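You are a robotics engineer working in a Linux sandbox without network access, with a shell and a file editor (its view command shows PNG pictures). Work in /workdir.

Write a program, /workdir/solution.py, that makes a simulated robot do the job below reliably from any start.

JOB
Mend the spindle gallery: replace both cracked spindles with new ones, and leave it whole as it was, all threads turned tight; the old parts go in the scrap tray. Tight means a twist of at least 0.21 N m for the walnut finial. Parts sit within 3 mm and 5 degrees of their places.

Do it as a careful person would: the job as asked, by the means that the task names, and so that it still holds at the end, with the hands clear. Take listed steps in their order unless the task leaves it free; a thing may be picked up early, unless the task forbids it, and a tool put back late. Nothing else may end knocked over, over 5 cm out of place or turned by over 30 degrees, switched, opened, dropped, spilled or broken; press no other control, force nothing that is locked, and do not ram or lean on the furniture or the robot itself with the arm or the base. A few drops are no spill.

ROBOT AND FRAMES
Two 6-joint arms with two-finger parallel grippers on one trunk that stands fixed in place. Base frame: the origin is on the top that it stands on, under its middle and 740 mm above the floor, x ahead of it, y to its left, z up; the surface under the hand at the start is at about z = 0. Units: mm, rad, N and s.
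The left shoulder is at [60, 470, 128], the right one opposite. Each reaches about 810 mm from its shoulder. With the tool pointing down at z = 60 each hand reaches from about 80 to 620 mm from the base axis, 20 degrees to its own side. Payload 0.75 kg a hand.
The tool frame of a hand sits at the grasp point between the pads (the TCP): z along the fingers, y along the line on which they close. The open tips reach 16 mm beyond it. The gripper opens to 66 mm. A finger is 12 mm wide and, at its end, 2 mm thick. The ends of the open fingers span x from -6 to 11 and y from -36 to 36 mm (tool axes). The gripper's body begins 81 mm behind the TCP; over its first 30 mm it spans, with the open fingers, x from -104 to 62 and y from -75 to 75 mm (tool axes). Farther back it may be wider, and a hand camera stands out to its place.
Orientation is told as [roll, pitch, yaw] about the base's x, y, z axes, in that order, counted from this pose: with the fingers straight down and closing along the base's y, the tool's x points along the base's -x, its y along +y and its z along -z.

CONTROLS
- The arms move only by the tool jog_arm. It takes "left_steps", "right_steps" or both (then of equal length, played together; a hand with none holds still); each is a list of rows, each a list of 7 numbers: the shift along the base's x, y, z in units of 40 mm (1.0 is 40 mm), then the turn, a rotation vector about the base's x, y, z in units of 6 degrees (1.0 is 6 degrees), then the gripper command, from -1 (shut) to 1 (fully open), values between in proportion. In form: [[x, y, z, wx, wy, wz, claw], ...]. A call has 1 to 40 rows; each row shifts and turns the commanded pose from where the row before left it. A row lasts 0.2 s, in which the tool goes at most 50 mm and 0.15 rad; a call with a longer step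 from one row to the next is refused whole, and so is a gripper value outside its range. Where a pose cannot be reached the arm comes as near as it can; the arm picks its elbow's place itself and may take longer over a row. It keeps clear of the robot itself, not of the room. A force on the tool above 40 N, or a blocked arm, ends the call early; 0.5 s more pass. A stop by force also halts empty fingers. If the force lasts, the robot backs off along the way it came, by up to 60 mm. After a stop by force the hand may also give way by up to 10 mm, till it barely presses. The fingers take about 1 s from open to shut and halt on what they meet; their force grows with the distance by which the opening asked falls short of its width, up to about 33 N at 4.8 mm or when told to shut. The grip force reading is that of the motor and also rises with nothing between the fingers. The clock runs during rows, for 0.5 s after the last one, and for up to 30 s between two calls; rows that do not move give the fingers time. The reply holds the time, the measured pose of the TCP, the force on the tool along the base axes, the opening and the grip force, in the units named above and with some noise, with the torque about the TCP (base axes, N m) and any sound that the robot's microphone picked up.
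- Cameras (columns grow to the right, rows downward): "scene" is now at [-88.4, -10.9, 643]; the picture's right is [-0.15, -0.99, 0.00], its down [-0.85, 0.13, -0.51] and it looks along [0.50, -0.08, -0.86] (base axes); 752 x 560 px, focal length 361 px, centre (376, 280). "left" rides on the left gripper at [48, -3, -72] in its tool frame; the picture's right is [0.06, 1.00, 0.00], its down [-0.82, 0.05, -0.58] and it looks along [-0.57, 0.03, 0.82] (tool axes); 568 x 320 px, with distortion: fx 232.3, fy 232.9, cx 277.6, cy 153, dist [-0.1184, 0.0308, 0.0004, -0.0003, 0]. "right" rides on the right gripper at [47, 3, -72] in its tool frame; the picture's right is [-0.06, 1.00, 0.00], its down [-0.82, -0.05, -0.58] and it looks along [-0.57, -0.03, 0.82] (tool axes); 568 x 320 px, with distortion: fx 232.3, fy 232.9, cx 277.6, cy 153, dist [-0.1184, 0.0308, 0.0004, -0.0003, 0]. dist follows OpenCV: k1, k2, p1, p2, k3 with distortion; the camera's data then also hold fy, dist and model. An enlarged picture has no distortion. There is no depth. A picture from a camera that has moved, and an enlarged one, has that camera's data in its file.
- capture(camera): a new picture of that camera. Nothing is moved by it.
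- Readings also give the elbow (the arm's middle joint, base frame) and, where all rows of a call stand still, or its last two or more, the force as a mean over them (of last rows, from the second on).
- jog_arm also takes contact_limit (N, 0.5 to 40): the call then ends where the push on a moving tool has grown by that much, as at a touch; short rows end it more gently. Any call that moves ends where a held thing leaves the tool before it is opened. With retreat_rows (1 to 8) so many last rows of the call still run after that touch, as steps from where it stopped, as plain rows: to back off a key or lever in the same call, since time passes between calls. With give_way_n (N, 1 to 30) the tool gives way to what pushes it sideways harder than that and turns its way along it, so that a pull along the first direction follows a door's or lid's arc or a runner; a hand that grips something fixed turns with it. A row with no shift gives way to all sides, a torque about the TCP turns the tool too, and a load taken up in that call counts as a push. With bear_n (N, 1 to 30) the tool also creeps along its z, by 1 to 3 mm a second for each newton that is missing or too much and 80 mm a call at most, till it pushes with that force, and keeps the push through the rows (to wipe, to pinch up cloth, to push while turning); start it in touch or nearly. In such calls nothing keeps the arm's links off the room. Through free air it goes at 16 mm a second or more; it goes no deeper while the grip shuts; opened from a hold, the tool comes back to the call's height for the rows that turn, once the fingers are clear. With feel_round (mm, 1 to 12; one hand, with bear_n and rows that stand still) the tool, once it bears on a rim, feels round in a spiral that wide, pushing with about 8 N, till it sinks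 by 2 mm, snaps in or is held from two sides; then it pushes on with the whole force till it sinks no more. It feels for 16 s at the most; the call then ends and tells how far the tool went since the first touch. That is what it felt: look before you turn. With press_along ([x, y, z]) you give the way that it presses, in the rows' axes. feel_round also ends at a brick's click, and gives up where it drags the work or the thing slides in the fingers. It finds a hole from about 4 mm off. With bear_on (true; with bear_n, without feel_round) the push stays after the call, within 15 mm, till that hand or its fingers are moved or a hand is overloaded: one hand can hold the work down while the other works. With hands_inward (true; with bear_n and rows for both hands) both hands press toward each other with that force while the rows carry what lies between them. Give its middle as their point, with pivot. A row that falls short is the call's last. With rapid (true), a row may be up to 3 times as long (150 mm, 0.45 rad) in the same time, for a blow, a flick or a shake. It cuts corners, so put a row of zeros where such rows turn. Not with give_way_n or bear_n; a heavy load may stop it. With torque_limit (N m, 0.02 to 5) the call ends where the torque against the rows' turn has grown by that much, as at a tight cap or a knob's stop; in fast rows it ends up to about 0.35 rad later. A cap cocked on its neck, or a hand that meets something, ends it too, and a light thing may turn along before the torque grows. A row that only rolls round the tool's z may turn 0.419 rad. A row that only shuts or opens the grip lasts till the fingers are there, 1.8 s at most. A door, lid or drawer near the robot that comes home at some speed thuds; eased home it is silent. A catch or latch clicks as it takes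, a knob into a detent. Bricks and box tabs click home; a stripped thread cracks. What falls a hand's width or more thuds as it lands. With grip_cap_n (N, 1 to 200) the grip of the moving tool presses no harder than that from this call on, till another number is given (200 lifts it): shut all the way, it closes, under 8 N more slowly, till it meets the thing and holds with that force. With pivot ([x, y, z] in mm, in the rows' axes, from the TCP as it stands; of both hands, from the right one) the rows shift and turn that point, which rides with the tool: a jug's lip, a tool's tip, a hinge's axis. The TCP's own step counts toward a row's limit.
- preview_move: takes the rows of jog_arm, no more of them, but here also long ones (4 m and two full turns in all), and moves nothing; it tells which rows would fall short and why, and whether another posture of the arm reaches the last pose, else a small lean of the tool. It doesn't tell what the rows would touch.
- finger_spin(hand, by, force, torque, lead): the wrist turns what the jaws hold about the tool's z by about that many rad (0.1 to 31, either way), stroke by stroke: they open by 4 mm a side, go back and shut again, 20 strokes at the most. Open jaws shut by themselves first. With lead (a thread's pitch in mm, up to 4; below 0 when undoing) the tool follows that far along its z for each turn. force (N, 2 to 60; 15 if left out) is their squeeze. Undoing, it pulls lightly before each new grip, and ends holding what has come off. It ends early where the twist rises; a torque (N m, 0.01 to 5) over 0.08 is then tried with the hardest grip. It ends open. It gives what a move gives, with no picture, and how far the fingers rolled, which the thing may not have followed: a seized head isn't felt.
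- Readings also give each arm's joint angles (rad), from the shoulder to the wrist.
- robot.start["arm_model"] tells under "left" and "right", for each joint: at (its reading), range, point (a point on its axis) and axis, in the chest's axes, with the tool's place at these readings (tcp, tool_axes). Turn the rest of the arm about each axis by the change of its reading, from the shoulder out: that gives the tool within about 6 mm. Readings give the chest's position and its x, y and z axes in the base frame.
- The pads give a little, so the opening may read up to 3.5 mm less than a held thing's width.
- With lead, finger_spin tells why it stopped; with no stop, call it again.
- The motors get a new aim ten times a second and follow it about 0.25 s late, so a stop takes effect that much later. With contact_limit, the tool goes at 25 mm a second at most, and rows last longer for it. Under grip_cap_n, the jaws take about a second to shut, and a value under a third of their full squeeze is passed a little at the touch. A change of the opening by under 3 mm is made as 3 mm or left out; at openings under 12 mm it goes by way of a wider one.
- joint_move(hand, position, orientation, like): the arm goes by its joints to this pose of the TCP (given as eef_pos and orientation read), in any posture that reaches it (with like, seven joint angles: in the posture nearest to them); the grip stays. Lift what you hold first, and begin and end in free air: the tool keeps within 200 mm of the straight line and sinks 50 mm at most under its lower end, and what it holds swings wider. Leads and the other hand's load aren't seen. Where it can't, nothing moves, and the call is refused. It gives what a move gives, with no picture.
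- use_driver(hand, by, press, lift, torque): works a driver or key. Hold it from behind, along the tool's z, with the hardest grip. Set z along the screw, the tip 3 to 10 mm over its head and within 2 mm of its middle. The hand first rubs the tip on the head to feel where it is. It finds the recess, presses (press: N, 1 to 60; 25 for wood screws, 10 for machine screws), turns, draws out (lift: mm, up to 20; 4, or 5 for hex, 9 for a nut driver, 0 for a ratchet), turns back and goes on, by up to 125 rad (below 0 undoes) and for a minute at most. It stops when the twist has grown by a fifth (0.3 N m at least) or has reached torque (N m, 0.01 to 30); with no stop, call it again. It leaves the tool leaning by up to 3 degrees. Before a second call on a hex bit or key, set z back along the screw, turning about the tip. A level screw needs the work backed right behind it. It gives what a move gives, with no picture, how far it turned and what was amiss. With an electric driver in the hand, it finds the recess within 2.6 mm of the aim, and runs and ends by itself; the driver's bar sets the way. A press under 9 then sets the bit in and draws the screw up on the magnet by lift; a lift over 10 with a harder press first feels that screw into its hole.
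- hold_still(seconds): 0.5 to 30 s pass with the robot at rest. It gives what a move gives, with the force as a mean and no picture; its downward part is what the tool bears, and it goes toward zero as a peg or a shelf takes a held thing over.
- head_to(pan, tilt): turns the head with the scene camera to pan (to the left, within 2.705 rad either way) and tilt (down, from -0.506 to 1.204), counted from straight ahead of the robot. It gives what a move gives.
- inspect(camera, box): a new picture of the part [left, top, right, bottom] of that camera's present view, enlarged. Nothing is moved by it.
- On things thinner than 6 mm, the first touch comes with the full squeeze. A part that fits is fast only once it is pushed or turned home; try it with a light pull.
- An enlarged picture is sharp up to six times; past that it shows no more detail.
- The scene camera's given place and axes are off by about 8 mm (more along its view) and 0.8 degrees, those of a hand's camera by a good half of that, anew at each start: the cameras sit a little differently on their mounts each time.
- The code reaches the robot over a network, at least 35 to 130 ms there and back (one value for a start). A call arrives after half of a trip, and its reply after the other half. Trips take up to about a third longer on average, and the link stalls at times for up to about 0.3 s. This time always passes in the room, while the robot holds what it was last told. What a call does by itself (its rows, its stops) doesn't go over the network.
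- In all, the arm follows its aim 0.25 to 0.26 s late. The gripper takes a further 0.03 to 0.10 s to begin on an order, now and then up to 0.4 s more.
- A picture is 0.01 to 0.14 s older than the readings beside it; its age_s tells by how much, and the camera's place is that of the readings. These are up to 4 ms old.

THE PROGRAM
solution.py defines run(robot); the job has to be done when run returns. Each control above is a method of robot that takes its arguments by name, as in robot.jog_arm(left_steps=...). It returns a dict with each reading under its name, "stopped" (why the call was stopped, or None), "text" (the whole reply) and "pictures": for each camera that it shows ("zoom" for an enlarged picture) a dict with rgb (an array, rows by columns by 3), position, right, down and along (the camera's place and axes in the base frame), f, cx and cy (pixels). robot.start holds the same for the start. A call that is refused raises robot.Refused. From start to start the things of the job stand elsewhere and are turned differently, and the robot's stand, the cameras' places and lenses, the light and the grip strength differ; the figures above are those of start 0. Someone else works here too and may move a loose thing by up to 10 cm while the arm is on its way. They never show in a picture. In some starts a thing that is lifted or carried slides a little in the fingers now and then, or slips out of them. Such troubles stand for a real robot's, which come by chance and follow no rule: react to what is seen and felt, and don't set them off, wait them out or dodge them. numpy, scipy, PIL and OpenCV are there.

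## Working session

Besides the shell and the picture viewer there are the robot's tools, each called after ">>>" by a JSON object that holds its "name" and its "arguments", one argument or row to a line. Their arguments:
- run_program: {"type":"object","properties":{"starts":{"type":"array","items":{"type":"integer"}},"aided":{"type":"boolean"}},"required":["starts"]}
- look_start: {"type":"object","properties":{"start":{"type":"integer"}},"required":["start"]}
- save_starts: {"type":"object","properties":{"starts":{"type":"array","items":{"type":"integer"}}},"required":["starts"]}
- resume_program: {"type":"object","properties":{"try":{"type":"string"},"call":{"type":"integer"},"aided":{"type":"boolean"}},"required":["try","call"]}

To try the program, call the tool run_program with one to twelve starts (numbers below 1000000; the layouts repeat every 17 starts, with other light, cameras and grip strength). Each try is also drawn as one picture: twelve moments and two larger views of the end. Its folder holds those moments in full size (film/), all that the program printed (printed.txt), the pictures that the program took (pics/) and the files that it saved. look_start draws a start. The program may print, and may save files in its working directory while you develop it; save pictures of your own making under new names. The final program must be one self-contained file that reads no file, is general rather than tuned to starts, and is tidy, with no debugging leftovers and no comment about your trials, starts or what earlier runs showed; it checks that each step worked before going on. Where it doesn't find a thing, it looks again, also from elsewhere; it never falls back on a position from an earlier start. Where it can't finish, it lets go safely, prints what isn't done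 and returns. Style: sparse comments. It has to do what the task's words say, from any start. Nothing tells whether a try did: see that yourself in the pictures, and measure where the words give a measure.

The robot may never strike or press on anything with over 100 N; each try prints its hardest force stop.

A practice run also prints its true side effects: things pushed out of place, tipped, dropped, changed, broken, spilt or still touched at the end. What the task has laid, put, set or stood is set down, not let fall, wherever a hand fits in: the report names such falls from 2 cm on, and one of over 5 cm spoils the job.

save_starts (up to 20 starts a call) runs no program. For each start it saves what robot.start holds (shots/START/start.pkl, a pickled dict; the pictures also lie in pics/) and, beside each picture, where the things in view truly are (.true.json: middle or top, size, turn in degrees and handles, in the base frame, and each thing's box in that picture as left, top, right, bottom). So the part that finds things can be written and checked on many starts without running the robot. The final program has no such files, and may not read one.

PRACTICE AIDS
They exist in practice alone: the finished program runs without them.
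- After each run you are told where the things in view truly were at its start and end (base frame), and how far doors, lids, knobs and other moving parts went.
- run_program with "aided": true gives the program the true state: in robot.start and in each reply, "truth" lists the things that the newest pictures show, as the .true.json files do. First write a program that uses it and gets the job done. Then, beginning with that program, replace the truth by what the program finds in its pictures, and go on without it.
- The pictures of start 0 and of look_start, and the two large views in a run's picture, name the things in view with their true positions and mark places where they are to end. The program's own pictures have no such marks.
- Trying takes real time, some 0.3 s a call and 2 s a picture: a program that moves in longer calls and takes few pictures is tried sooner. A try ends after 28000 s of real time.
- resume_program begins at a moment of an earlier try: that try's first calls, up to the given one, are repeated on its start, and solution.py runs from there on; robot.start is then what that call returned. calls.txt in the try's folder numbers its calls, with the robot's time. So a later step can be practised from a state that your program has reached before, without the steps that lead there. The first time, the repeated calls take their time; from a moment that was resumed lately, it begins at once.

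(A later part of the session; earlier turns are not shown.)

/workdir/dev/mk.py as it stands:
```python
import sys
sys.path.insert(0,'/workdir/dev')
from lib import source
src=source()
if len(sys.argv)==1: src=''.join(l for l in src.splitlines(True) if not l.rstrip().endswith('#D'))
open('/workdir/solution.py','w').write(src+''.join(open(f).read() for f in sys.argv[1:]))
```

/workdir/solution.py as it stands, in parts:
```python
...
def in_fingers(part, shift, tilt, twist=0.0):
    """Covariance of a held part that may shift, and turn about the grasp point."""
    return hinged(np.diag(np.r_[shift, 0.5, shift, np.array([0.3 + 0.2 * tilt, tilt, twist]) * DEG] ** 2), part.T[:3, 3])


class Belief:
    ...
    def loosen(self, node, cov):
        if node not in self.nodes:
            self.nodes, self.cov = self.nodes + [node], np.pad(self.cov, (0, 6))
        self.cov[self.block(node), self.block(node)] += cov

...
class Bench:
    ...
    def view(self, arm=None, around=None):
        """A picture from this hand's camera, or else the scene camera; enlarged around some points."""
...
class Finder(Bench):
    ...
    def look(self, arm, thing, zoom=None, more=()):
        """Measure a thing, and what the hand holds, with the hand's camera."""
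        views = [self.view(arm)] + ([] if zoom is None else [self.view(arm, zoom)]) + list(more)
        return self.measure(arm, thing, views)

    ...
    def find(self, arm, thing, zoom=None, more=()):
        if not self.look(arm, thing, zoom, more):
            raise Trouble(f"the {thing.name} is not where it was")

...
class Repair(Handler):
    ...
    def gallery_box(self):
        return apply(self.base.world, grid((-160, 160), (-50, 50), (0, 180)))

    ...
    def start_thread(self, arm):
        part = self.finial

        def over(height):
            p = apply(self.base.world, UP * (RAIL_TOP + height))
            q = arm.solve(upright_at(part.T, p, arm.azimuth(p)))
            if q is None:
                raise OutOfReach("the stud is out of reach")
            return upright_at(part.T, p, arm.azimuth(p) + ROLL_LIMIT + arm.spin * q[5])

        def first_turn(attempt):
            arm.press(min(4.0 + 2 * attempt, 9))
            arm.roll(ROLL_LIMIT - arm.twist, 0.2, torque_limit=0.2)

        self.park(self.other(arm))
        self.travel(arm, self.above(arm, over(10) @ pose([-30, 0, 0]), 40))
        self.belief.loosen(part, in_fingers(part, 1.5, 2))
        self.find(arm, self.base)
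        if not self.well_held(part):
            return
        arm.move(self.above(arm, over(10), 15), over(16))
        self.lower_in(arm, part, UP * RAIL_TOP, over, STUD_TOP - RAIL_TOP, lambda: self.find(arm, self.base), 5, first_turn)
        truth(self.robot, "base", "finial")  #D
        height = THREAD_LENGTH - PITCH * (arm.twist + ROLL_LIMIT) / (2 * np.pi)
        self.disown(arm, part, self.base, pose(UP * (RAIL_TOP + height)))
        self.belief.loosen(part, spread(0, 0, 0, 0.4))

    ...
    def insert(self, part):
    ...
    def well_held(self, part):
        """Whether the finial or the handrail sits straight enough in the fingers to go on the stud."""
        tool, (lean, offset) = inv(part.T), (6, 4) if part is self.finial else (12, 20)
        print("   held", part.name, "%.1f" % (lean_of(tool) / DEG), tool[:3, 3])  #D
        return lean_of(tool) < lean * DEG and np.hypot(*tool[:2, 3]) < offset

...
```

```bash
cd /workdir && cp -r src src_v11 && python3 - <<'EOF'
import sys; sys.path.insert(0,'/workdir/dev'); from sub import *
sub(J, """        self.belief.loosen(part, in_fingers(part, 1.5, 2))
        self.find(arm, self.base)
        if not self.well_held(part):""", """        self.belief.loosen(part, in_fingers(part, 1.5, 2))
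        if not self.look(arm, self.base):
            self.find(arm, self.base, more=[self.view(around=self.gallery_box())])
        if not self.well_held(part):""")
EOF
python3 dev/mk.py && python3 -m py_compile solution.py && python3 /tmp/unused.py; wc solution.py; grep -n "print\|say(\|truth\|#D\|traceback\|open(\|QUIET\|checkpoint" solution.py; sed -n 1,330p solution.py
```

```text
unused def run 2340
unused arg hides eye 208
unused arg edges eye 220
unused arg edges step 220
unused arg edges eye 245
  2341  13865 112733 solution.py
2317:        print("Not done:", "; ".join(self.undone()))
2328:                print("Trouble:", trouble)
"""Mend the spindle gallery: swap both cracked spindles, refit the handrail, tighten the finial."""
import contextlib
import copy
import functools
import itertools

import cv2
import numpy as np
from scipy.spatial.distance import cdist
from scipy.spatial.transform import Rotation

DEG = np.pi / 180
UP = np.array([0.0, 0.0, 1.0])
RANDOM = np.random.default_rng(0)


class Trouble(Exception):
    """A step could not be done."""


class OutOfReach(Trouble):
    """A hand has no pose from which to do a step."""


# ---------------------------------------------------------------- poses

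def turn(v):
    return cv2.Rodrigues(np.asarray(v, float))[0]


def rotvec(R):
    return Rotation.from_matrix(R).as_rotvec()


def pose(p=(0, 0, 0), R=None, yaw=0.0):
    T = np.eye(4)
    T[:3, :3] = turn(UP * yaw) if R is None else R
    T[:3, 3] = p
    return T


def inv(T):
    return pose(-T[:3, :3].T @ T[:3, 3], T[:3, :3].T)


def apply(T, p):
    return np.asarray(p, float) @ T[:3, :3].T + T[:3, 3]


def shifted(T, d):
    return pose(T[:3, 3] + d, T[:3, :3])


def about(p, v):
    """The motion that turns by the rotation vector v about the point p."""
    return pose(p, turn(v)) @ pose(-np.asarray(p, float))


def yaw_of(T):
    return np.arctan2(T[1, 0], T[0, 0])


def tilt_of(T):
    return np.arccos(np.clip(T[2, 2], -1, 1))


def lean_of(T):
    """How far a tool's z is from pointing straight down."""
    return np.pi - tilt_of(T)


def wrap(a, period=2 * np.pi):
    return (a + period / 2) % period - period / 2


def unit(v):
    return v / (np.linalg.norm(v, axis=-1, keepdims=True) + 1e-12)


def heading(a):
    return np.array([np.cos(a), np.sin(a), 0.0])


def ramp(x, low, high):
    return np.clip((x - low) / (high - low), 0, 1)


def grid(*axes):
    return np.stack(np.meshgrid(*axes, indexing="ij"), -1).reshape(-1, len(axes))


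def turns(first=0.0, step=15):
    """All yaws, the nearest to the first one first."""
    return [first + a * DEG for a in sorted(range(-180, 180, step), key=abs)]


def tool_yaw(T):
    return np.arctan2(-T[0, 1], T[1, 1])


def tool_pose(p, yaw, lean=0.0):
    """Fingers down; a positive lean swings the tips away from the camera's side."""
    return pose(p, turn(UP * yaw) @ turn([0, -lean, 0]) @ np.diag([-1.0, 1, -1]))


# ---------------------------------------------------------------- shapes

class Box:
    def __init__(self, centre, size, foot_edges=True):
        self.c, self.h, self.foot_edges = np.array(centre, float), np.array(size, float) / 2, foot_edges

    def edges(self, eye, step):
        """Points, tangents and outward directions of the edges that face the eye."""
        out = []
        e = eye - self.c
        for k, i, j in ((0, 1, 2), (1, 0, 2), (2, 0, 1)):
            n = max(2, int(2 * self.h[k] / step))
            for si in (-1, 1):
                for sj in (-1, 1):
                    front = si * e[i] > self.h[i], sj * e[j] > self.h[j]
                    if not any(front) or (j == 2 and sj < 0 and not self.foot_edges):
                        continue
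                    P, D, N = np.zeros((3, n, 3))
                    P[:, k] = ((np.arange(n) + 0.5) / n * 2 - 1) * (self.h[k] - 1)
                    P[:, i], P[:, j], D[:, k] = si * self.h[i], sj * self.h[j], 1
                    if not all(front):
                        N[:, i], N[:, j] = si, sj
                    out.append((P + self.c, D, N))
        return out

    def hides(self, P, eye):
        d = eye - P
        d = np.where(np.abs(d) < 1e-9, 1e-9, d)
        a, b = (self.c - self.h + 0.1 - P) / d, (self.c + self.h - 0.1 - P) / d
        return np.maximum(np.minimum(a, b).max(1), 0) < np.minimum(np.maximum(a, b).min(1), 1)

    def distance(self, P):
        d = np.abs(P - self.c) - self.h
        return np.linalg.norm(np.maximum(d, 0), axis=-1) + np.minimum(d.max(-1), 0)

    def points(self):
        return self.c + self.h * grid(np.linspace(-1, 1, 21), (-1, 1), (-1, 1))


class Turned:
    """A solid of revolution about z; the profile is (radius, height), rising."""

    def __init__(self, profile, at=(0, 0, 0)):
        self.rz, self.c = np.array(profile, float), np.array(at, float)

    def edges(self, eye, step):
        e = eye - self.c
        rho, phi = np.hypot(e[0], e[1]), np.arctan2(e[1], e[0])
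        rz = np.vstack([[0, self.rz[0, 1]], self.rz, [0, self.rz[-1, 1]]])
        seg = np.diff(rz, axis=0)
        nrm = unit(np.c_[seg[:, 1], -seg[:, 0]])
        out = []
        for k in range(1, len(seg)):
            r, z = rz[k]
            a, b = nrm[k - 1], nrm[k]
            th = np.linspace(0, 2 * np.pi, max(12, int(2 * np.pi * r / step * 1.5)), endpoint=False)
            fa, fb = (m[0] * (rho * np.cos(th - phi) - r) + m[1] * (e[2] - z) > 0 for m in (a, b))
            convex = a[0] * b[1] - a[1] * b[0] > 0
            rim = (fa != fb) & convex
            keep = rim | (fa & fb & convex & (a @ b < 0.5))
            c, s, m = np.cos(th[keep]), np.sin(th[keep]), unit(a + b)
            out.append((np.c_[r * c, r * s, z + 0 * c] + self.c, np.c_[-s, c, 0 * c],
                        np.c_[m[0] * c, m[0] * s, m[1] + 0 * c] * rim[keep, None]))
            if k < len(seg) - 1 and b[0] * rho > 1e-6:
                cos = (b[0] * r - b[1] * (e[2] - z)) / (b[0] * rho)
                n = int(np.hypot(*seg[k]) / step * 1.5 + 0.5)
                if abs(cos) < 1 and n:
                    q = rz[k] + np.outer((np.arange(n) + 0.5) / n, seg[k])
                    for t in (phi + np.arccos(cos), phi - np.arccos(cos)):
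                        M = np.array([heading(t), UP])
                        out.append((q @ M + self.c, np.tile(unit(seg[k]) @ M, (n, 1)), np.tile(b @ M, (n, 1))))
        return out

    def hides(self, P, eye):
        p, d = P - self.c, eye - P
        (z0, z1), big = self.rz[[0, -1], 1], self.rz[:, 0].max()
        a, b = (d[:, :2] ** 2).sum(1) + 1e-9, (p[:, :2] * d[:, :2]).sum(1)
        disc = b * b - a * ((p[:, :2] ** 2).sum(1) - big ** 2)
        root = np.sqrt(np.maximum(disc, 0))
        dz = np.where(np.abs(d[:, 2]) < 1e-9, 1e-9, d[:, 2])
        ta, tb = (z0 + 0.1 - p[:, 2]) / dz, (z1 - 0.1 - p[:, 2]) / dz
        lo = np.maximum.reduce([(-b - root) / a, np.minimum(ta, tb), 0 * a])
        hi = np.minimum.reduce([(-b + root) / a, np.maximum(ta, tb), 0 * a + 1])
        hit = (disc > 0) & (lo < hi)
        t = lo[hit, None] + (hi - lo)[hit, None] * np.linspace(0, 1, 40)
        q = p[hit, None] + t[..., None] * d[hit, None]
        hit[hit] = (np.hypot(q[..., 0], q[..., 1]) < np.interp(q[..., 2], self.rz[:, 1], self.rz[:, 0]) - 0.2).any(1)
        return hit

    def distance(self, P):
        p = P - self.c
        z = np.clip(p[..., 2:] + [-25, -12, -5, 0, 5, 12, 25], self.rz[0, 1], self.rz[-1, 1])
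        out = np.hypot(p[..., :1], p[..., 1:2]) - np.interp(z, self.rz[:, 1], self.rz[:, 0])
        return np.hypot(np.maximum(out, 0), p[..., 2:] - z).min(-1)

    def points(self):
        return self.c + [r * heading(a) + z * UP for r, z in self.rz for a in np.arange(8) * np.pi / 4]


class Mark:
    """Edges without a body."""

    def hides(self, P, eye):
        return np.zeros(len(P), bool)

    def distance(self, P):
        return np.full(P.shape[:-1], np.inf)


class Bulk(Box):
    """A body to keep clear of, without edges."""

    hides = Mark.hides

    def edges(self, eye, step):
        return []


class Hole(Mark):
    """The mouth of a hole in a face that looks up (1) or down (-1)."""

    def __init__(self, radius, at, facing=1):
        self.r, self.c, self.facing = radius, np.array(at, float), facing

    def edges(self, eye, step):
        if (eye[2] - self.c[2]) * self.facing <= 0:
            return []
        th = np.linspace(0, 2 * np.pi, max(12, int(9 * self.r / step)), endpoint=False)
        c, s = np.cos(th), np.sin(th)
        return [(np.c_[c, s, 0 * c] * self.r + self.c, np.c_[-s, c, 0 * c], np.zeros((len(c), 3)))]


class Wire(Mark):
    """A line of corners that is always in sight."""

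    def __init__(self, corners):
        self.corners = np.array(corners, float)
        self.c = self.corners.mean(0)

    def edges(self, eye, step):
        out = []
        for a, b in zip(self.corners, self.corners[1:]):
            n = max(1, int(2 * np.linalg.norm(b - a) / step))
            out.append((a + np.outer((np.arange(n) + 0.5) / n, b - a), np.tile(unit(b - a), (n, 1)), np.zeros((n, 3))))
        return out


# ---------------------------------------------------------------- the parts (mm)

SLOTS = (-126.0, -84.0, -42.0, 42.0, 84.0, 126.0)
BASE_TOP, RAIL_SEAT, RAIL_TOP, STUD_TOP, HOLDER_TOP = 30.0, 126.0, 144.0, 154.0, 22.0
TENON, SPINDLE_LENGTH = 10.0, 116.0
HOLDER_SLOTS = [(x, y) for x in (-69.0, -23.0, 23.0, 69.0) for y in (-25.0, 25.0)]

BASE = [Box((0, 0, 19), (300, 44, 22), False), Box((-112, 0, 4), (28, 96, 8), False),
        Box((112, 0, 4), (28, 96, 8), False), Box((0, 0, 78), (21, 21, 96), False),
        Turned([(4, RAIL_SEAT), (4, STUD_TOP - 2), (3, STUD_TOP)])] + [Hole(5.5, (x, 0, BASE_TOP)) for x in SLOTS]
RAIL = [Box((0, 0, 9), (300, 32, 18)), Hole(4.5, (0, 0, 18)), Hole(4.5, (0, 0, 0), -1)]
RAIL += [Hole(5.5, (x, 0, 0), -1) for x in SLOTS]
HALF_SPINDLE = [(3.6, 0), (5, 1.6), (5, 10), (9, 10.01), (9, 19), (6.5, 22.5), (8.2, 26), (6.6, 30.5), (9.5, 48)]
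SPINDLE = [Turned(HALF_SPINDLE + [(r, SPINDLE_LENGTH - z) for r, z in HALF_SPINDLE[::-1]])]
FINIAL = [Turned([(12, 0), (12, 3.5), (16.5, 8.5), (16.5, 22.5), (12.3, 30), (5, 33.5)])]
HOLDER = [Box((0, 0, 11), (184, 96, 22), False)] + [Hole(5.5, (x, y, HOLDER_TOP)) for x, y in HOLDER_SLOTS]
TRAY = [Wire([(x, -85, 30), (x, 85, 30)]) for x in (-65, 65)] + [Wire([(-55, y, 30), (55, y, 30)]) for y in (-95, 95)]
TRAY += [Bulk((x, 0, 15), (5, 190, 30)) for x in (-62.5, 62.5)] + [Bulk((0, y, 15), (130, 5, 30)) for y in (-92.5, 92.5)]
LEAFLET_FACE = [(-210, -91, 0), (210, -91, 0), (210, 57, 265), (-210, 57, 265)]
LEAFLET = [Wire(LEAFLET_FACE + LEAFLET_FACE[:1])]
LEAFLET += [Bulk((0, 2.5 + 7.4 * k, 13.25 * (k + 1)), (420, 187 - 14.8 * k, 26.5 * (k + 1))) for k in range(10)]
STAND = [Turned([(58, 0), (58, 50), (36, 80)]), Turned([(36, 0), (36, 660)])]
STAND += [Turned([(r, 0), (r, top)], (60, y, 0)) for y in (-470, 470) for r, top in ((135, 15), (90, 170))]


def rectangle(length, width, z):
    return [(-length / 2, -width / 2, z), (length / 2, -width / 2, z), (length / 2, width / 2, z), (-length / 2, width / 2, z)]


def surface(part):
    """Points on a part, in its own frame."""
    return part.shapes[0].points()


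def middle(part):
    return UP * {"handrail": 9.0, "spindle": 58.0, "finial": 16.5}[part.name]


def rolled(part, angle):
    """A part's own frame, rolled about the x axis through its middle."""
    return about(middle(part), [angle, 0, 0])


def on_bench(part, T):
    """T shifted so that the part's middle lies over the origin and its lowest point at z = 0."""
    return shifted(T, -apply(T, middle(part)) * [1, 1, 0] - UP * apply(T, surface(part))[:, 2].min())


def radius(thing):
    """A sphere of this size about the thing's origin holds it."""
    return {"spindle": 120, "finial": 40, "leaflet": 360}.get(thing.name, 180)


def finger_corners(width, side, length=25.0):
    """Outline of a fingertip as its own hand's camera sees it, in the tool frame."""
    y = width / 2 - 0.05
    return np.array([(8.05 + 0.2 * length, y + 1.55 + 0.457 * length, 16 - length), (8.05, y + 1.55, 16), (8.05, y, 16),
                     (-2.05, y, 16), (-2.05 - 0.358 * length, y + 0.1 * length, 16 - length)]) * [1, side, 1]


def frustum(near, far, count):
    """Points that fill the space between two rectangles, each given as x0, x1, y0, y1, z."""
    a, b, c = grid(*(np.linspace(0, 1, n) for n in count)).T
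    x0, x1, y0, y1, z = (np.outer(1 - c, near) + np.outer(c, far)).T
    return np.c_[x0 + a * (x1 - x0), y0 + b * (y1 - y0), z]


@functools.lru_cache(None)
def hand_parts(width):
    """Point clouds in the tool frame: two fingertips, their roots, the body, the camera and the wrist."""
    y = width / 2
    tip, knuckle, root = (-6, 9, y, y + 2, 16), (-16, 16, y, y + 20, -22), (-34, 28, y, y + 42, -81)
    parts = [frustum(a, b, (4, 2, 6)) * [1, s, 1] for a, b in ((tip, knuckle), (knuckle, root)) for s in (1, -1)]
    return parts + [frustum((-104, 62, -75, 75, -81), (-104, 62, -75, 75, -130), (9, 8, 4)),
                    frustum((35, 70, -24, 24, -58), (35, 85, -24, 24, -110), (3, 3, 2)),
                    frustum((-45, 45, -45, 45, -130), (-45, 45, -45, 45, -240), (3, 3, 4))]
```

```bash
cd /workdir && sed -n 330,760p solution.py
```

```text
# ---------------------------------------------------------------- pictures

class Node:
    """A frame that may ride on another one and may carry shapes."""

    def __init__(self, name, T=None, shapes=(), parent=None, colour="oak"):
        self.name, self.shapes, self.parent, self.colour = name, list(shapes), parent, colour
        self.T = np.eye(4) if T is None else T

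    @property
    def world(self):
        return self.T if self.parent is None else self.parent.world @ self.T

    @property
    def at(self):
        return self.world[:3, 3].copy()

    def chain(self):
        return [self] + (self.parent.chain() if self.parent else [])

    def attach(self, parent, world=None):
        world = self.world if world is None else world
        self.parent, self.T = parent, world if parent is None else inv(parent.world) @ world

    def basis(self):
        """The small motion, in base axes, that each of the node's six parameters makes."""
        return np.eye(6) if self.parent is None else np.kron(np.eye(2), self.parent.world[:3, :3])

    def nudge(self, d):
        self.T = pose(self.T[:3, 3] + d[:3], turn(d[3:]) @ self.T[:3, :3])

    def distance(self, P):
        local = apply(inv(self.world), P)
        return np.min([shape.distance(local) for shape in self.shapes], axis=0)


def spread(shift, tilt=0.0, yaw=0.0, height=None):
    """Covariance of a node's pose: mm and degrees."""
    s = np.array([shift, shift, shift if height is None else height, tilt * DEG, tilt * DEG, yaw * DEG])
    return np.diag(s ** 2)


def flat(shift, yaw=0.0):
    return spread(shift, 0, yaw, 0)


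def hinged(cov, offset):
    """This covariance for a node whose origin lies that far from the point it turns about."""
    lever = np.eye(6)
    lever[:3, 3:] = np.cross(np.eye(3), offset).T
    return lever @ cov @ lever.T


def in_fingers(part, shift, tilt, twist=0.0):
    """Covariance of a held part that may shift, and turn about the grasp point."""
    return hinged(np.diag(np.r_[shift, 0.5, shift, np.array([0.3 + 0.2 * tilt, tilt, twist]) * DEG] ** 2), part.T[:3, 3])


class Belief:
    """The joint covariance of all nodes whose pose is uncertain."""

    def __init__(self):
        self.nodes, self.cov = [], np.zeros((0, 0))

    def block(self, node):
        i = 6 * self.nodes.index(node)
        return slice(i, i + 6)

    def loosen(self, node, cov):
        if node not in self.nodes:
            self.nodes, self.cov = self.nodes + [node], np.pad(self.cov, (0, 6))
        self.cov[self.block(node), self.block(node)] += cov

    def fix(self, node):
        if node in self.nodes:
            self.cov = np.delete(np.delete(self.cov, self.block(node), 0), self.block(node), 1)
            self.nodes = [n for n in self.nodes if n is not node]

    def reset(self, node, cov):
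        self.fix(node)
        self.loosen(node, cov)

    def save(self):
        return self.nodes, self.cov.copy(), [dict(vars(n)) for n in self.nodes]

    def restore(self, saved):
        self.nodes, self.cov = saved[0], saved[1].copy()
        for node, state in zip(self.nodes, saved[2]):
            vars(node).update(state)
            node.nudge(np.zeros(6))


def camera_pose(pic):
    axes = np.array([pic["right"], pic["down"], pic["along"]]).T
    return pose(pic["position"], Rotation.from_matrix(axes).as_matrix())


class View:
    """A picture, with the node of the camera that took it."""

    def __init__(self, pic, camera):
        self.camera, self.rgb = camera, np.asarray(pic["rgb"])
        self.f = np.array([pic["f"], pic.get("fy", pic["f"])])
        self.c = np.array([pic["cx"], pic["cy"]]) - 0.5
        self.dist = np.array(pic.get("dist", np.zeros(5)), float)
        self.size = np.array(self.rgb.shape[1::-1])
        self.smooth = cv2.GaussianBlur(self.rgb.astype(np.float32), (0, 0), 0.7)
        r, g, b = cv2.split(self.smooth)
        self.grey = (r + g + b) / 3
        self.planes = np.dstack([self.grey, 1.2 * (r - b), 1.5 * (r - g)])
        self.blind = np.zeros(self.grey.shape, bool)
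        self._relief = {}

    def pixel(self, Q):
        """Pixels of points given in the camera's axes."""
        xy = Q[..., :2] / np.maximum(Q[..., 2:], 1.0)
        if self.dist.any():
            k1, k2, p1, p2, k3 = self.dist
            x, y = xy[..., 0], xy[..., 1]
            r2 = np.minimum(x * x + y * y, 4.0)
            k = 1 + r2 * (k1 + r2 * (k2 + r2 * k3))
            xy = np.stack([x * k + 2 * p1 * x * y + p2 * (r2 + 2 * x * x),
                           y * k + p1 * (r2 + 2 * y * y) + 2 * p2 * x * y], -1)
        return xy * self.f + self.c

    def project(self, P):
        return self.pixel(apply(inv(self.camera.world), P))

    def on_plane(self, uv, z):
        K = np.array([[self.f[0], 0, self.c[0]], [0, self.f[1], self.c[1]], [0, 0, 1]])
        xy = cv2.undistortPoints(np.array(uv, float).reshape(-1, 1, 2), K, self.dist)[:, 0]
        C = self.camera.world
        d = np.c_[xy, np.ones(len(xy))] @ C[:3, :3].T
        return C[:3, 3] + d * ((z - C[2, 3]) / d[:, 2:])

    def sees(self, uv, margin=2):
        ok = ((uv >= margin) & (uv <= self.size - 1 - margin)).all(-1)
        u, v = np.moveaxis(np.clip(uv, 0, self.size - 1).round().astype(int), -1, 0)
        return ok & ~self.blind[v, u]

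    def region(self, polygon, margin=3):
        mask = np.zeros(self.blind.shape, np.uint8)
        if len(polygon):
            cv2.fillPoly(mask, [np.clip(polygon, -2e4, 2e4).round().astype(np.int32)], 1)
        return cv2.dilate(mask, np.ones((2 * margin + 1,) * 2, np.uint8)) > 0

    def hull(self, Q, margin=3):
        """The region that holds these points, given in the camera's axes."""
        uv = self.pixel(Q[Q[:, 2] > 30]).astype(np.float32)
        return self.region(cv2.convexHull(uv)[:, 0] if len(uv) > 2 else [], margin)

    def cover(self, body, held):
        """Mark what a part of the robot hides; not so the held points that lie in front of it."""
        Q, H = (apply(inv(self.camera.world), P) for P in (body, held))
        self.blind |= self.hull(Q) & ~self.hull(H[H[:, 2] < Q[:, 2].min()], 8)

    def without(self, things):
        """The same view, blind to the edges of these things."""
        outline, mask = Outline(self, things, spacing=2.0), np.zeros(self.blind.shape, np.uint8)
        for u, v in self.project(outline.placed(outline.P)).round().astype(int):
            cv2.circle(mask, (int(u), int(v)), 2, 1, -1)
        view = copy.copy(self)
        view.blind, view._relief = self.blind | (mask > 0), {}
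        return view

    @staticmethod
    def read(img, uv):
        line = uv.reshape(-1, 2).astype(np.float32)
        maps = np.pad(line, ((0, -len(line) % 512 or 512), (0, 0))).reshape(-1, 512, 2)
        out = cv2.remap(img, maps, None, cv2.INTER_LINEAR, borderMode=cv2.BORDER_REPLICATE)
        return out.reshape(-1, *img.shape[2:])[:len(line)].reshape(uv.shape[:-1] + img.shape[2:])

    def tint(self, name):
        """How well each pixel has a colour, 0 to 1, judged against the grey bench top."""
        uv = self.project(grid(np.arange(80, 480, 10.0), np.arange(-380, 380, 10.0), [0.0]))
        top = self.read(self.smooth, uv[self.sees(uv)]) + 4
        top = top[(np.ptp(top, axis=1) < 0.3 * top.max(1, initial=0)) & (top.min(1, initial=255) > 50)]
        r, g, b = cv2.split(np.log((self.smooth + 4) / (np.median(top, 0) if len(top) > 20 else 130)).astype(np.float32))
        red = ramp(r - 2 * g + b, 0.3, 0.5)
        wood = ramp(np.maximum(r - b, 1.8 * (g - b)), 0.18, 0.35) * (1 - red) * ramp(r, -1.6, -1.2)
        glare, plain = ramp(self.smooth[..., :2].min(2), 243, 251), (1 - wood) * (1 - red)
        return {"red": red, "oak": np.maximum(wood, 0.6 * glare), "walnut": wood * ramp(r - 2 * g + b, -0.06, 0.03),
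                "weathered": (ramp(r - b, 0.06, 0.14) - ramp(r - b, 0.42, 0.56)) * (1 - red),
                "pale": ramp(g, -0.3, 0.15) * plain, "grey": ramp(g, -0.9, -0.6) * plain}[name]

    def changed(self, earlier):
        """Which pixels differ from those of an earlier view from the same place, whatever the exposure."""
        d = cv2.GaussianBlur(np.log((self.smooth + 10) / (earlier.smooth + 10)), (0, 0), 1.0)
        d = np.abs(d - np.median(d[self.grey > 50], 0)).max(2)
        return cv2.dilate(((d > 0.1) | earlier.blind).astype(np.float32), np.ones((3, 3)))

    def relief(self, blur):
        """Edge strength, 0 to 255, for eight edge directions, spread over blur pixels."""
        if blur not in self._relief:
            scale = 1 / (cv2.GaussianBlur(self.grey, (0, 0), 2) + 25)[..., None]
            gx, gy = (cv2.Sobel(self.planes, cv2.CV_32F, *o, scale=0.125) * scale for o in ((1, 0), (0, 1)))
            xx, xy, yy = (gx * gx).sum(2), (gx * gy).sum(2), (gy * gy).sum(2)
            size, angle = np.sqrt(xx + yy), 0.5 * np.arctan2(2 * xy, xx - yy)
            size = 255 * size ** 2 / (size ** 2 + 0.08 ** 2) * ~self.blind
            disc = cv2.getStructuringElement(cv2.MORPH_ELLIPSE, (2 * int(blur / 2) + 1,) * 2)
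            self._relief[blur] = np.array([
                cv2.GaussianBlur(cv2.dilate((size * np.cos(angle - k * np.pi / 8) ** 12).astype(np.float32), disc),
                                 (0, 0), 0.6 * blur).round().astype(np.uint8) for k in range(8)])
        return self._relief[blur]

    def edge_at(self, uv, normal, blur, unseen):
        """The strength, 0 to 1, of edges with these normals at these pixels."""
        k = np.round(np.arctan2(normal[..., 1], normal[..., 0]) * 8 / np.pi).astype(int) % 8
        u, v = np.moveaxis(np.clip(uv, 0, self.size - 1).round().astype(int), -1, 0)
        return np.where(self.sees(uv), self.relief(blur)[k, v, u] / 255, unseen)


def hidden(P, eye, things):
    out = np.zeros(len(P), bool)
    for thing in things:
        back = inv(thing.world)
        local, e = apply(back, P), apply(back, eye)
        for shape in thing.shapes:
            out |= shape.hides(local, e)
    return out


class Outline:
    """The visible edge points of some things in one view."""

    def __init__(self, view, things, blockers=(), spacing=5.0):
        self.view, self.things = view, things
        eye = view.camera.at
        parts = [(np.zeros((0, 3)),) * 3 + (np.zeros(0, int),)]
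        for k, thing in enumerate(things):
            e = apply(inv(thing.world), eye)
            for shape in thing.shapes:
                step = np.clip(spacing * np.linalg.norm(e - shape.c) / view.f[0], 1.0, 12)
                parts += [(P, D, N, np.full(len(P), k)) for P, D, N in shape.edges(e, step)]
        self.P, self.D, self.N, self.owner = (np.concatenate(a) for a in zip(*parts))
        W = self.placed(self.P)
        self.keep(view.sees(view.project(W)) & (apply(inv(view.camera.world), W)[:, 2] > 20))
        self.keep(~hidden(self.placed(self.P), eye, list(things) + [b for b in blockers if b not in things]))
        uv = view.project(self.placed(self.P))
        along = view.project(self.placed(self.P + 0.1 * self.D)) - uv
        self.normal = unit(along)[:, ::-1] * [1, -1]
        out = ((view.project(self.placed(self.P + 0.1 * self.N)) - uv) * self.normal).sum(1)
        self.normal[out < 0] *= -1

    def keep(self, mask):
        self.P, self.D, self.N, self.owner = self.P[mask], self.D[mask], self.N[mask], self.owner[mask]

    def placed(self, P):
        W = np.zeros_like(P)
        for k, thing in enumerate(self.things):
            W[self.owner == k] = apply(thing.world, P[self.owner == k])
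        return W

    def jacobian(self, free):
        """Change of each point's pixel place with the six small motions of each free node."""
        W = self.placed(self.P)
        uv = self.view.project(W)
        G = np.stack([(self.view.project(W + 0.01 * e) - uv) / 0.01 for e in np.eye(3)], -1)
        J = np.zeros((len(W), 2, 6 * len(free)))
        for i, node in enumerate(free):
            sign = np.array([node in t.chain() for t in self.things], float)[self.owner]
            sign = sign - (node in self.view.camera.chain())
            if sign.any():
                motion = np.concatenate([G, np.cross((W - node.at)[:, None], G)], 2)
                J[..., 6 * i:6 * i + 6] = motion @ node.basis() * sign[:, None, None]
        return uv, J

    def search(self, uv, reach):
        """Offset along the normal to the likeliest edge, and how clear that edge is."""
        if not len(uv):
            return np.zeros(0), np.zeros(0)
        s = np.arange(-np.ceil(2 * reach + 3), np.ceil(2 * reach + 3) + 0.1, 0.5)
        line = uv[:, None] + s[:, None] * self.normal[:, None]
        side = self.normal[:, None, ::-1] * [1, -1]
        prof = sum(View.read(self.view.planes, line + k * side) for k in (-1.5, 0, 1.5)) / 3
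        level = cv2.blur(np.ascontiguousarray(prof[..., 0]), (13, 1))[:, 1:-1] + 25
        raw = np.linalg.norm(prof[:, 2:] - prof[:, :-2], axis=2)
        g = raw / level * self.view.sees(line[:, 1:-1], 1)
        peak = (raw[:, 1:-1] > raw[:, :-2]) & (raw[:, 1:-1] >= raw[:, 2:])
        clear = g[:, 1:-1] ** 2 / (g[:, 1:-1] ** 2 + 0.06 ** 2) * peak
        k = (clear * np.exp(-0.5 * (s[2:-2] / (reach + 0.5)) ** 2)).argmax(1)
        n = np.arange(len(uv))
        a, b, c = raw[n, k], raw[n, k + 1], raw[n, k + 2]
        return s[k + 2] + 0.25 * np.clip((a - c) / np.minimum(a - 2 * b + c, -1e-6), -1, 1), clear[n, k]


class Fit:
    """Updates the belief so that the things' edges lie on the pictures' edges."""

    def __init__(self, belief, views, things, blockers=()):
        self.views, self.things, self.blockers, self.free = views, things, blockers, belief.nodes
        scale = np.sqrt(np.diag(belief.cov)) + 1e-9
        w, v = np.linalg.eigh(belief.cov / np.outer(scale, scale))
        self.root = scale[:, None] * (v * np.sqrt(np.maximum(w, 0)))[:, w > 1e-9]
        self.z, self.width = np.zeros(self.root.shape[1]), 0.0
        self.seek()
        belief.cov = self.root @ np.linalg.inv(self.refine()) @ self.root.T

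    def outlines(self, spacing):
        return [Outline(v, self.things, self.blockers, spacing) for v in self.views]

    def step(self, dz):
        self.z = self.z + dz
        for node, d in zip(self.free, (self.root @ dz).reshape(-1, 6)):
            node.nudge(d)

    def seek(self):
        """Random search over those few directions of the belief that move the edges most."""
        axes = None
        for _ in range(7):
            lines = [(o,) + o.jacobian(self.free) for o in self.outlines(9.0) if len(o.P)]
            if not lines:
                return
            if axes is None:
                A = np.concatenate([J.reshape(-1, J.shape[2]) for _, _, J in lines]) @ self.root
                w, v = np.linalg.eigh(A.T @ A / len(A))
                axes = v[:, w >= min(0.1, w[-1])]
                cov = 1.2 * np.eye(axes.shape[1])
            Z = RANDOM.multivariate_normal(np.zeros(len(cov)), cov, 700, method="eigh")
            score, count, widest = 0.0, 0, 0.0
            for o, uv, J in lines:
                moves = np.einsum("pij,sj->spi", J @ (self.root @ axes), Z, optimize=True)
                width = np.sqrt(np.quantile(((moves * o.normal).sum(2) ** 2).mean(0), 0.65))
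                widest = max(widest, width)
                blur = 2 ** int(np.clip(np.log2(0.4 * width + 1e-6) + 0.5, 0, 4))
                score, count = score + o.view.edge_at(uv + moves, o.normal, blur, 0.15).sum(1), count + len(uv)
            self.width = max(self.width, widest)
            if widest < 1.5:
                return
            best = Z[np.argsort(0.002 * ((Z + self.z @ axes) ** 2).sum(1) - score / count)[:35]]
            self.step(axes @ best[:12].mean(0))
            cov = 0.85 * np.atleast_2d(np.cov(best.T)) + 0.1 * cov

    def refine(self):
        for reach in (4.0, 2.5, 1.5, 1.0):
            lines = self.outlines(5.0)
            for _ in range(2):
                rows = []
                for o in lines:
                    uv, J = o.jacobian(self.free)
                    rows.append(((J * o.normal[..., None]).sum(1) @ self.root, *o.search(uv, reach), o.owner, o.D))
                A, r, clear, self.owner, self.tangents = (np.concatenate(a) for a in zip(*rows))
                dz = 0 * self.z
                for _ in range(4):
                    w = clear / (1 + ((r - A @ dz) / (0.6 * reach)) ** 2) ** 2 / 1.5 ** 2
                    H = (A.T * w) @ A + np.eye(len(dz))
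                    dz = np.linalg.solve(H, (A.T * w) @ r - self.z)
                self.step(dz)
        per_mm = np.concatenate([o.view.f[0] / np.linalg.norm(o.placed(o.P) - o.view.camera.at, axis=1) for o in lines])
        self.hits = (np.abs(r - A @ dz) < np.maximum(1.2, 0.55 * per_mm)) & (clear > 0.2)
        return H

    def support(self, *things):
        """Number of the things' edge points that were found, and their share of those expected."""
        mine = np.isin(self.owner, [self.things.index(t) for t in things or self.things])
        return int(self.hits[mine].sum()), float(self.hits[mine].sum() / max(1, mine.sum()))

    def agrees(self, *things, least=0.5):
        """Whether the pictures show as much of these things as they should: in all, and of the edges that run each way."""
        mine = np.isin(self.owner, [self.things.index(t) for t in things])
        hits, ways = self.hits[mine], np.abs(self.tangents[mine]).argmax(1)
        return hits.sum() + 5 >= least * len(hits) and all(
            hits[ways == k].sum() + 2 >= (least - 0.15) * (ways == k).sum() for k in range(3))


def sweep(view, patch, tint, places, count=6):
    """The likeliest poses for a tinted four-cornered patch. Each place is a yaw, with centres and their slopes."""
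    patch, grey = np.array(patch, float), view.tint("grey")
    ring = (patch + 30 * np.sign(patch)) * [1, 1, 0]
    ring = np.linspace(ring, np.roll(ring, 1, 0), 4, endpoint=False).reshape(-1, 3)
    a, b = grid(np.linspace(0.1, 0.9, 5), np.linspace(0.2, 0.8, 3)).T
    inner = patch[0] + np.outer(a, patch[1] - patch[0]) + np.outer(b, patch[3] - patch[0])
    broad, found = cv2.blur(tint, (7, 7)), []

    def pixels(P):
        return view.project(c[:, None] + apply(pose(yaw=yaw), P) + slope[:, None, None] * P[:, :1] * UP)

    for yaw, c, slope in places:
        uv = view.project(c + UP * patch[:, 2].mean())
        keep = view.sees(uv) & (view.read(broad, uv) > 0.25)
        c, slope = c[keep], slope[keep]
        inside = view.read(tint, pixels(inner)).mean(1)
        c, slope, inside = c[inside > 0.45], slope[inside > 0.45], inside[inside > 0.45]
        corners = pixels(patch)
        side = np.roll(corners, -1, 1) - corners
        q = corners[:, :, None] + side[:, :, None] * np.linspace(0.08, 0.92, 7)[:, None]
        edges = view.edge_at(q, side[:, :, None, ::-1] * [-1, 1], 4, 0.25).mean(2)
        bare = view.read(grey, pixels(ring)).mean(1) + c[:, 2] / 30
        score = np.sqrt(inside) * (edges + 0.1).prod(1) ** 0.25 * (1 + ramp(bare, 0.2, 0.6))
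        found += [(score[i], c[i], yaw, slope[i]) for i in np.argsort(-score)[:12]]
    best, top = [], max([f[0] for f in found], default=0)
    for score, c, yaw, slope in sorted(found, key=lambda f: -f[0]):
        if score > 0.7 * top and all(np.linalg.norm(c - T[:3, 3]) > 20 or abs(wrap(yaw - yaw_of(T))) > 0.3 for T in best):
            best.append(pose(c, turn(UP * yaw) @ turn([0, -np.arctan(slope), 0])))
    return best[:count]


# ---------------------------------------------------------------- maps of the bench top

CELL, CORNER = 4.0, np.array([-100.0, -600.0])


def height_map(things):
    heights = np.zeros((300, 200), np.float32)
    bodies = [apply(t.world, shape.points()) for t in things for shape in t.shapes if not isinstance(shape, Mark)]
    for P in sorted(bodies, key=lambda P: P[:, 2].max()):
        cells = ((P[:, :2] - CORNER) / CELL).round().astype(np.int32)
        cv2.fillConvexPoly(heights, cv2.convexHull(cells), P[:, 2].max())
    return heights


def room_map(things, level):
    """The distance to the nearest thing that stands higher than this level."""
    return CELL * cv2.distanceTransform((height_map(things) < level).astype(np.uint8), cv2.DIST_L2, 5)


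def on_map(values, P):
    return View.read(values, (P[..., :2] - CORNER) / CELL)


def resting(heights, centres, yaw, length):
    """Where, and at what slope, a rod comes to rest over each of these centres."""
    along, slopes = np.linspace(-0.47, 0.47, 19) * length, np.array(sorted(np.arange(-6, 7) / 10, key=abs))
    ground = on_map(heights, centres[:, None] + np.outer(along, heading(yaw)))
    z = np.array([(ground - slope * along).max(1) for slope in slopes])
    return centres + np.outer(z.min(0), UP), slopes[z.argmin(0)]


# ---------------------------------------------------------------- arms
```

```bash
cd /workdir && sed -n 760,1050p solution.py
```

```text
JOINTS = [0, 1, 3, 4, 5, 6]
OPEN_WIDTH, WRIST_REACH, INWARD_LIMIT, BACKWARD_LIMIT = 66.0, 594.0, 1.342, 0.4
STIFFNESS = np.array([100, 95, 250, 45, 45, 10.0])
JOINT_DOUBT = np.diag(np.array([1.0, 1.2, 1.5, 2.0, 2.0, 2.0]) * DEG) ** 2


class Hand(Node):
    """The true tool frame. Its parameters are the errors of the joint readings."""

    def __init__(self, arm):
        super().__init__(arm.side + " hand")
        self.arm, self.error = arm, np.zeros(6)

    def basis(self):
        return self.arm.forward(self.arm.q + self.error, True)[1]

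    def nudge(self, d):
        self.error = self.error + d
        self.T = self.arm.forward(self.arm.q + self.error)


class Arm:
    """One arm. Its poses are true ones: the readings, plus joint errors that the cameras measure.

    Each joint trails its command by a sag, plus or minus a friction band according to the way it moves.
    """

    def __init__(self, robot, side, belief):
        self.robot, self.side, self.belief = robot, side, belief
        start = robot.start
        model, chest = start["arm_model"][side], np.array(start["chest position"], float)
        self.q0, self.limits = np.array(model["at"])[JOINTS], np.array(model["range"])[JOINTS]
        self.limits[0, 1] = min(self.limits[0, 1], INWARD_LIMIT)
        self.points, self.axes = np.array(model["point"])[JOINTS] + chest, unit(np.array(model["axis"])[JOINTS])
        self.tool0 = pose(model["tcp"] + chest, Rotation.from_matrix(np.array(model["tool_axes"]).T).as_matrix())
        self.shoulder, self.spin = self.points[1], np.sign(self.axes[5] @ self.tool0[:3, 2])
        self.bias, self.friction = np.zeros(6), np.ones(6)
        self.doubt = np.tile(np.diag([0.005, 0.2]) ** 2, (6, 1, 1))
        self.claw, self.load = 1.0, 0.0
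        self.hand, self.q = Hand(self), self.q0
        belief.loosen(self.hand, JOINT_DOUBT)
        self.take(start)
        self.command, self.adrift = self.aim(self.q), True
        self.lens = inv(self.hand.T) @ camera_pose(start["pictures"][side])
        self.camera = Node(side + " camera", self.lens.copy(), parent=self.hand)
        belief.loosen(self.camera, spread(5, 0.45, 0.45))

    @property
    def error(self):
        return self.hand.error

    @property
    def twist(self):
        """The wrist's angle about the tool's z."""
        return self.spin * self.q[5]

    def forward(self, q, jacobian=False, links=6):
        T, axes, points = np.eye(4), [], []
        for a, p, d in zip(self.axes[:links], self.points, q - self.q0):
            axes.append(T[:3, :3] @ a)
            points.append(apply(T, p))
            R = turn(a * d)
            T = T @ pose(p - R @ p, R)
        T = T @ self.tool0 if links == 6 else T
        if jacobian:
            return T, np.vstack([np.cross(axes, T[:3, 3] - points).T, np.transpose(axes)])
        return T

    def seed(self, T):
        """Joint angles near this pose, with the elbow up and the wrist unflipped."""
        d = T[:3, 3] - 200 * T[:3, 2] - self.shoulder
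        azimuth = np.arctan2(d[1], d[0])
        x, _, z = T[:3, 2] @ turn(UP * azimuth)
        q = np.array([azimuth * self.axes[0, 2], 0.3, 1.2, 0, np.arctan2(-z, x), 0])
        F = self.forward(q, True)
        q[5] = F[1][3:, 5] @ rotvec(T[:3, :3] @ F[0][:3, :3].T)
        return q

    def inverse(self, T, q=None):
        q = self.seed(T) if q is None else q
        for _ in range(40):
            F, J = self.forward(q, True)
            e = np.r_[T[:3, 3] - F[:3, 3], 200 * rotvec(T[:3, :3] @ F[:3, :3].T)]
            if np.abs(e).max() < 0.005:
                break
            J[3:] *= 200
            d = np.linalg.solve(J.T @ J + 4 * np.eye(6), J.T @ e)
            q = q + d * min(1, 0.4 / np.abs(d).max())
        return q

    def stretch(self, T):
        return np.linalg.norm(T[:3, 3] - 200 * T[:3, 2] - self.shoulder)

    def solve(self, T):
        """The joint readings for this pose, or None if it is out of reach."""
        if self.stretch(T) > WRIST_REACH:
            return None
        q = self.inverse(T)
        if np.linalg.norm(self.forward(q)[:3, 3] - T[:3, 3]) > 1:
            return None
        q = q - self.error
        q[5] = wrap(q[5])
        return q if self.margin(q) > 0.015 else None

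    def spare(self, T):
        """By about how many mm a pose is within reach."""
        q = self.solve(T)
        return 0.0 if q is None else min(2 * (WRIST_REACH - self.stretch(T)), 400 * (self.margin(q) - 0.015))

    def margin(self, q):
        """How far the nearest joint is from a limit or from an awkward posture."""
        return min((q - self.limits[:, 0]).min(), (self.limits[:, 1] - q).min(), q[1] + 0.95, q[2] - 0.15, q[4] - 0.15)

    def azimuth(self, p):
        return np.arctan2(p[1] - self.shoulder[1], p[0] - self.shoulder[0])

    def parts(self, q=None, width=None):
        """Point clouds of the hand's parts, the forearm and the upper arm."""
        q = (self.q if q is None else q) + self.error
        T = self.forward(q)
        elbow = self.forward(q, links=2)
        ends = [apply(T, [0, 0, -200]), apply(elbow, self.points[2]), self.shoulder + 0.0]
        ends[2] = 0.4 * ends[1] + 0.6 * ends[2]
        ball = 45 * np.vstack([np.eye(3), -np.eye(3)])
        links = [(np.linspace(a, b, 7)[:, None] + ball).reshape(-1, 3) for a, b in zip(ends, ends[1:])]
        return [apply(T, P) for P in hand_parts(round(self.width if width is None else width))] + links

    def take(self, reply):
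        s = self.side
        R = Rotation.from_euler("xyz", reply[s + "_orientation"]).as_matrix() @ np.diag([-1.0, 1, -1])
        q = self.inverse(pose(reply[s + "_eef_pos"], R), np.array(reply[s + "_joint angles"])[JOINTS])
        moved = np.abs(q - self.q)
        self.belief.loosen(self.hand, np.diag(0.003 ** 2 * (moved + moved[1:3].sum()) + 0.0005 ** 2))
        self.q, self.width = q, reply[s + "_width"]
        self.force = np.array(reply.get(s + "_mean force", reply[s + "_force"]))
        self.torque = np.array(reply[s + "_torque"])
        self.hand.T = self.forward(self.q + self.error)

    def lag(self, q):
        """Each joint's sag under gravity and its friction band, in rad, and the Jacobian."""
        T, J = self.forward(q, True)
        hand = np.cross(J[3:].T, 200 * T[:3, 2])[:, 2] / 100
        wrist = J[2] / 100 - hand
        camera = np.cross(J[3:].T, T[:3, 0])[:, 2]
        sag = [0, 5.4, 1.5, 0, 0, 0] * wrist + [0, 1.8, 0.3, 3, 1.8, 0] * hand + [0, 2.5, -2, -2, -2, 0] * camera
        band = np.array([1.7, 5.8 + 3.0 * abs(wrist[1] + 0.35 * hand[1]), 4.3, 1.8, 4.5, 1.2])
        return sag * 1e-3, band * 1e-3, J

    def aim(self, q, way=0.0, push=(0, 0, 0)):
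        """The command under which the joints, moving that way, read q while the hand pushes with that force."""
        sag, band, J = self.lag(q)
        give = J[:3].T @ (push + UP * self.load) / 1000 / STIFFNESS
        return self.forward(q + sag + way * band * self.friction + self.bias + give)

    def anchor(self):
        """Make the command exactly known again, in free air. A stop loses it; a large bias shows that it has drifted."""
        if self.adrift or np.abs(self.bias).max() > 0.009:
            self.bias = np.zeros(6)
            self.command, self.adrift = self.aim(self.q), True
            angles = Rotation.from_matrix(self.command[:3, :3] @ np.diag([-1.0, 1, -1])).as_euler("xyz")
            try:
                self.take(self.robot.joint_move(hand=self.side, position=self.command[:3, 3].tolist(),
                                                orientation=angles.tolist(), like=np.insert(self.q, 2, 0).tolist()))
                self.adrift = False
            except self.robot.Refused:
                pass

    def rows_to(self, T):
        d, w = T[:3, 3] - self.command[:3, 3], rotvec(T[:3, :3] @ self.command[:3, :3].T)
        n = int(max(1, np.ceil(np.linalg.norm(d) / 48), np.ceil(np.linalg.norm(w) / 0.145)))
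        self.command = T
        return [[*(d / n / 40), *(w / n / (6 * DEG)), self.claw]] * n

    def still(self, count):
        return [[0] * 6 + [self.claw]] * count

    def jog(self, rows, **options):
        """Gives the reason for a stop, or None."""
        for i in range(0, len(rows), 40):
            reply = self.robot.jog_arm(**{self.side + "_steps": rows[i:i + 40]}, **options)
            self.take(reply)
            stopped = reply["stopped"] or ("out of reach" if "out of reach" in reply["text"] else None)
            if stopped:
                self.command, self.adrift = self.aim(self.q), True
            if self.load and self.claw == -1 and self.width < 3:
                raise Trouble(f"the {self.side} hand has lost its load")
            if stopped:
                break
        return stopped

    def play(self, path, push=(0, 0, 0), learn=True, **options):
        """Run through these joint readings, leading each joint by its friction; then let the friction go slack."""
        rows, last, way, before = [], self.q, np.zeros(6), self.q
        for q in path:
            going = (np.sign(q - last) == way) | (np.abs(q - last) > 0.0012)
            way, last = np.where(going, np.sign(q - last), way), np.where(going, q, last)
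            rows += self.rows_to(self.aim(last, way, push))
        rows += self.still(3)
        rows += self.rows_to(self.aim(last, 0.0, push))
        stopped = self.jog(rows + self.still(1), **options)
        self.doubt += np.diag([0.0007, 0.01]) ** 2 + np.diag([0.003, 0.02]) ** 2 * np.abs(self.q - before).sum()
        if learn and not stopped:
            self.learn(last, way)
        return stopped

    def learn(self, q, way):
        """Correct each joint's offset and friction by how far it ended from q, moving that way."""
        band = self.lag(q)[1]
        for j in np.flatnonzero(way):
            h = np.array([1.0, way[j] * band[j]])
            gain = self.doubt[j] @ h / (h @ self.doubt[j] @ h + 0.002 ** 2)
            bias, friction = np.array([self.bias[j], self.friction[j]]) + gain * (q[j] - self.q[j])
            self.bias[j], self.friction[j] = np.clip(bias, -0.03, 0.03), np.clip(friction, 0.4, 2.0)
            self.doubt[j] -= np.outer(gain, h @ self.doubt[j])

    def line(self, A, B, q, step, last_step):
        """Joint readings along a straight line, slowing down at its end."""
        d = B[:3, 3] - A[:3, 3]
        w = rotvec(B[:3, :3] @ A[:3, :3].T)
        length = max(np.linalg.norm(d), 300 * np.linalg.norm(w), 1e-6)
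        left, size = [0.0], min(step, last_step)
        while left[-1] + 1.3 * size < length:
            left.append(left[-1] + size)
            size = min(step, size * 1.7)
        path = []
        for s in 1 - np.array(left[::-1]) / length:
            q = self.inverse(pose(A[:3, 3] + s * d, turn(s * w) @ A[:3, :3]), q + self.error) - self.error
            path.append(q)
        return path

    def move(self, *goals, step=12.0, **options):
        path, A = [self.q], self.hand.T
        for B in goals:
            path += self.line(A, B, path[-1], step, 2.0 if B is goals[-1] else step / 2)
            A = B
        return self.play(path[1:], **options)

    def swing(self, *goals, **options):
        """Through these joint readings on straight lines in joint space."""
        path = [self.q]
        for q in goals:
            a = path[-1]
            n = max(1, int(np.ceil((np.abs(q - a) / [0.07, 0.07, 0.1, 0.11, 0.11, 0.12]).max())))
            s = np.arange(1, n + 1) / n if q is not goals[-1] else np.r_[np.arange(1, n) / n, 1 - 0.45 / n, 1 - 0.15 / n, 1]
            path += [a + k * (q - a) for k in s]
        return self.play(path[1:], **options)

    def home(self, T, tolerance=0.7, step=6.0):
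        """Go to T, and correct by the readings till the hand is that near."""
        for _ in range(6):
            miss = self.hand.at - T[:3, 3]
            if np.hypot(*miss[:2]) < tolerance and abs(miss[2]) < 1.5 * tolerance + 0.3 and \
                    np.linalg.norm(rotvec(self.hand.T[:3, :3] @ T[:3, :3].T)) < 0.008 * tolerance + 0.002:
                break
            stopped = self.move(T, step=step)
            if stopped:
                raise Trouble(f"the {self.side} hand was stopped: {stopped}")

    def touch_down(self, depth):
        """Sink in short steps till something bears the hand. Tells whether that was within this depth."""
        start = self.hand.T
        while start[2, 3] - self.hand.at[2] < depth:
            z = self.hand.at[2]
            if self.move(shifted(start, UP * (z - start[2, 3] - 4)), step=1.5, learn=False) or z - self.hand.at[2] < 0.9:
                return True
        return False

    def press(self, force):
        """Bear down with this force where the hand stands, through the joints' own softness."""
        goal, start = self.aim(self.q, 0.0, -UP * force), self.command
        d, w = goal[:3, 3] - start[:3, 3], rotvec(goal[:3, :3] @ start[:3, :3].T)
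        rows = [self.rows_to(pose(start[:3, 3] + k * d, turn(k * w) @ start[:3, :3]))[0] for k in np.arange(1, 6) / 5]
        return self.jog(rows + self.still(1))

    def roll(self, angle, step=0.14, **options):
        """Turn about the tool's z."""
        n = int(np.ceil(abs(angle) / step))
        z = self.command[:3, 2]
        self.command = self.command @ pose(yaw=angle)
        return self.jog([[0, 0, 0, *(z * angle / n / (6 * DEG)), self.claw]] * n + self.still(2), **options)

    def grip(self, width, **options):
        """Ask for this opening; 0 shuts."""
        self.claw = float(np.clip(2 * width / OPEN_WIDTH - 1, -1, 1))
        self.jog(self.still(2), **options)
        return self.width


# ---------------------------------------------------------------- the bench
```

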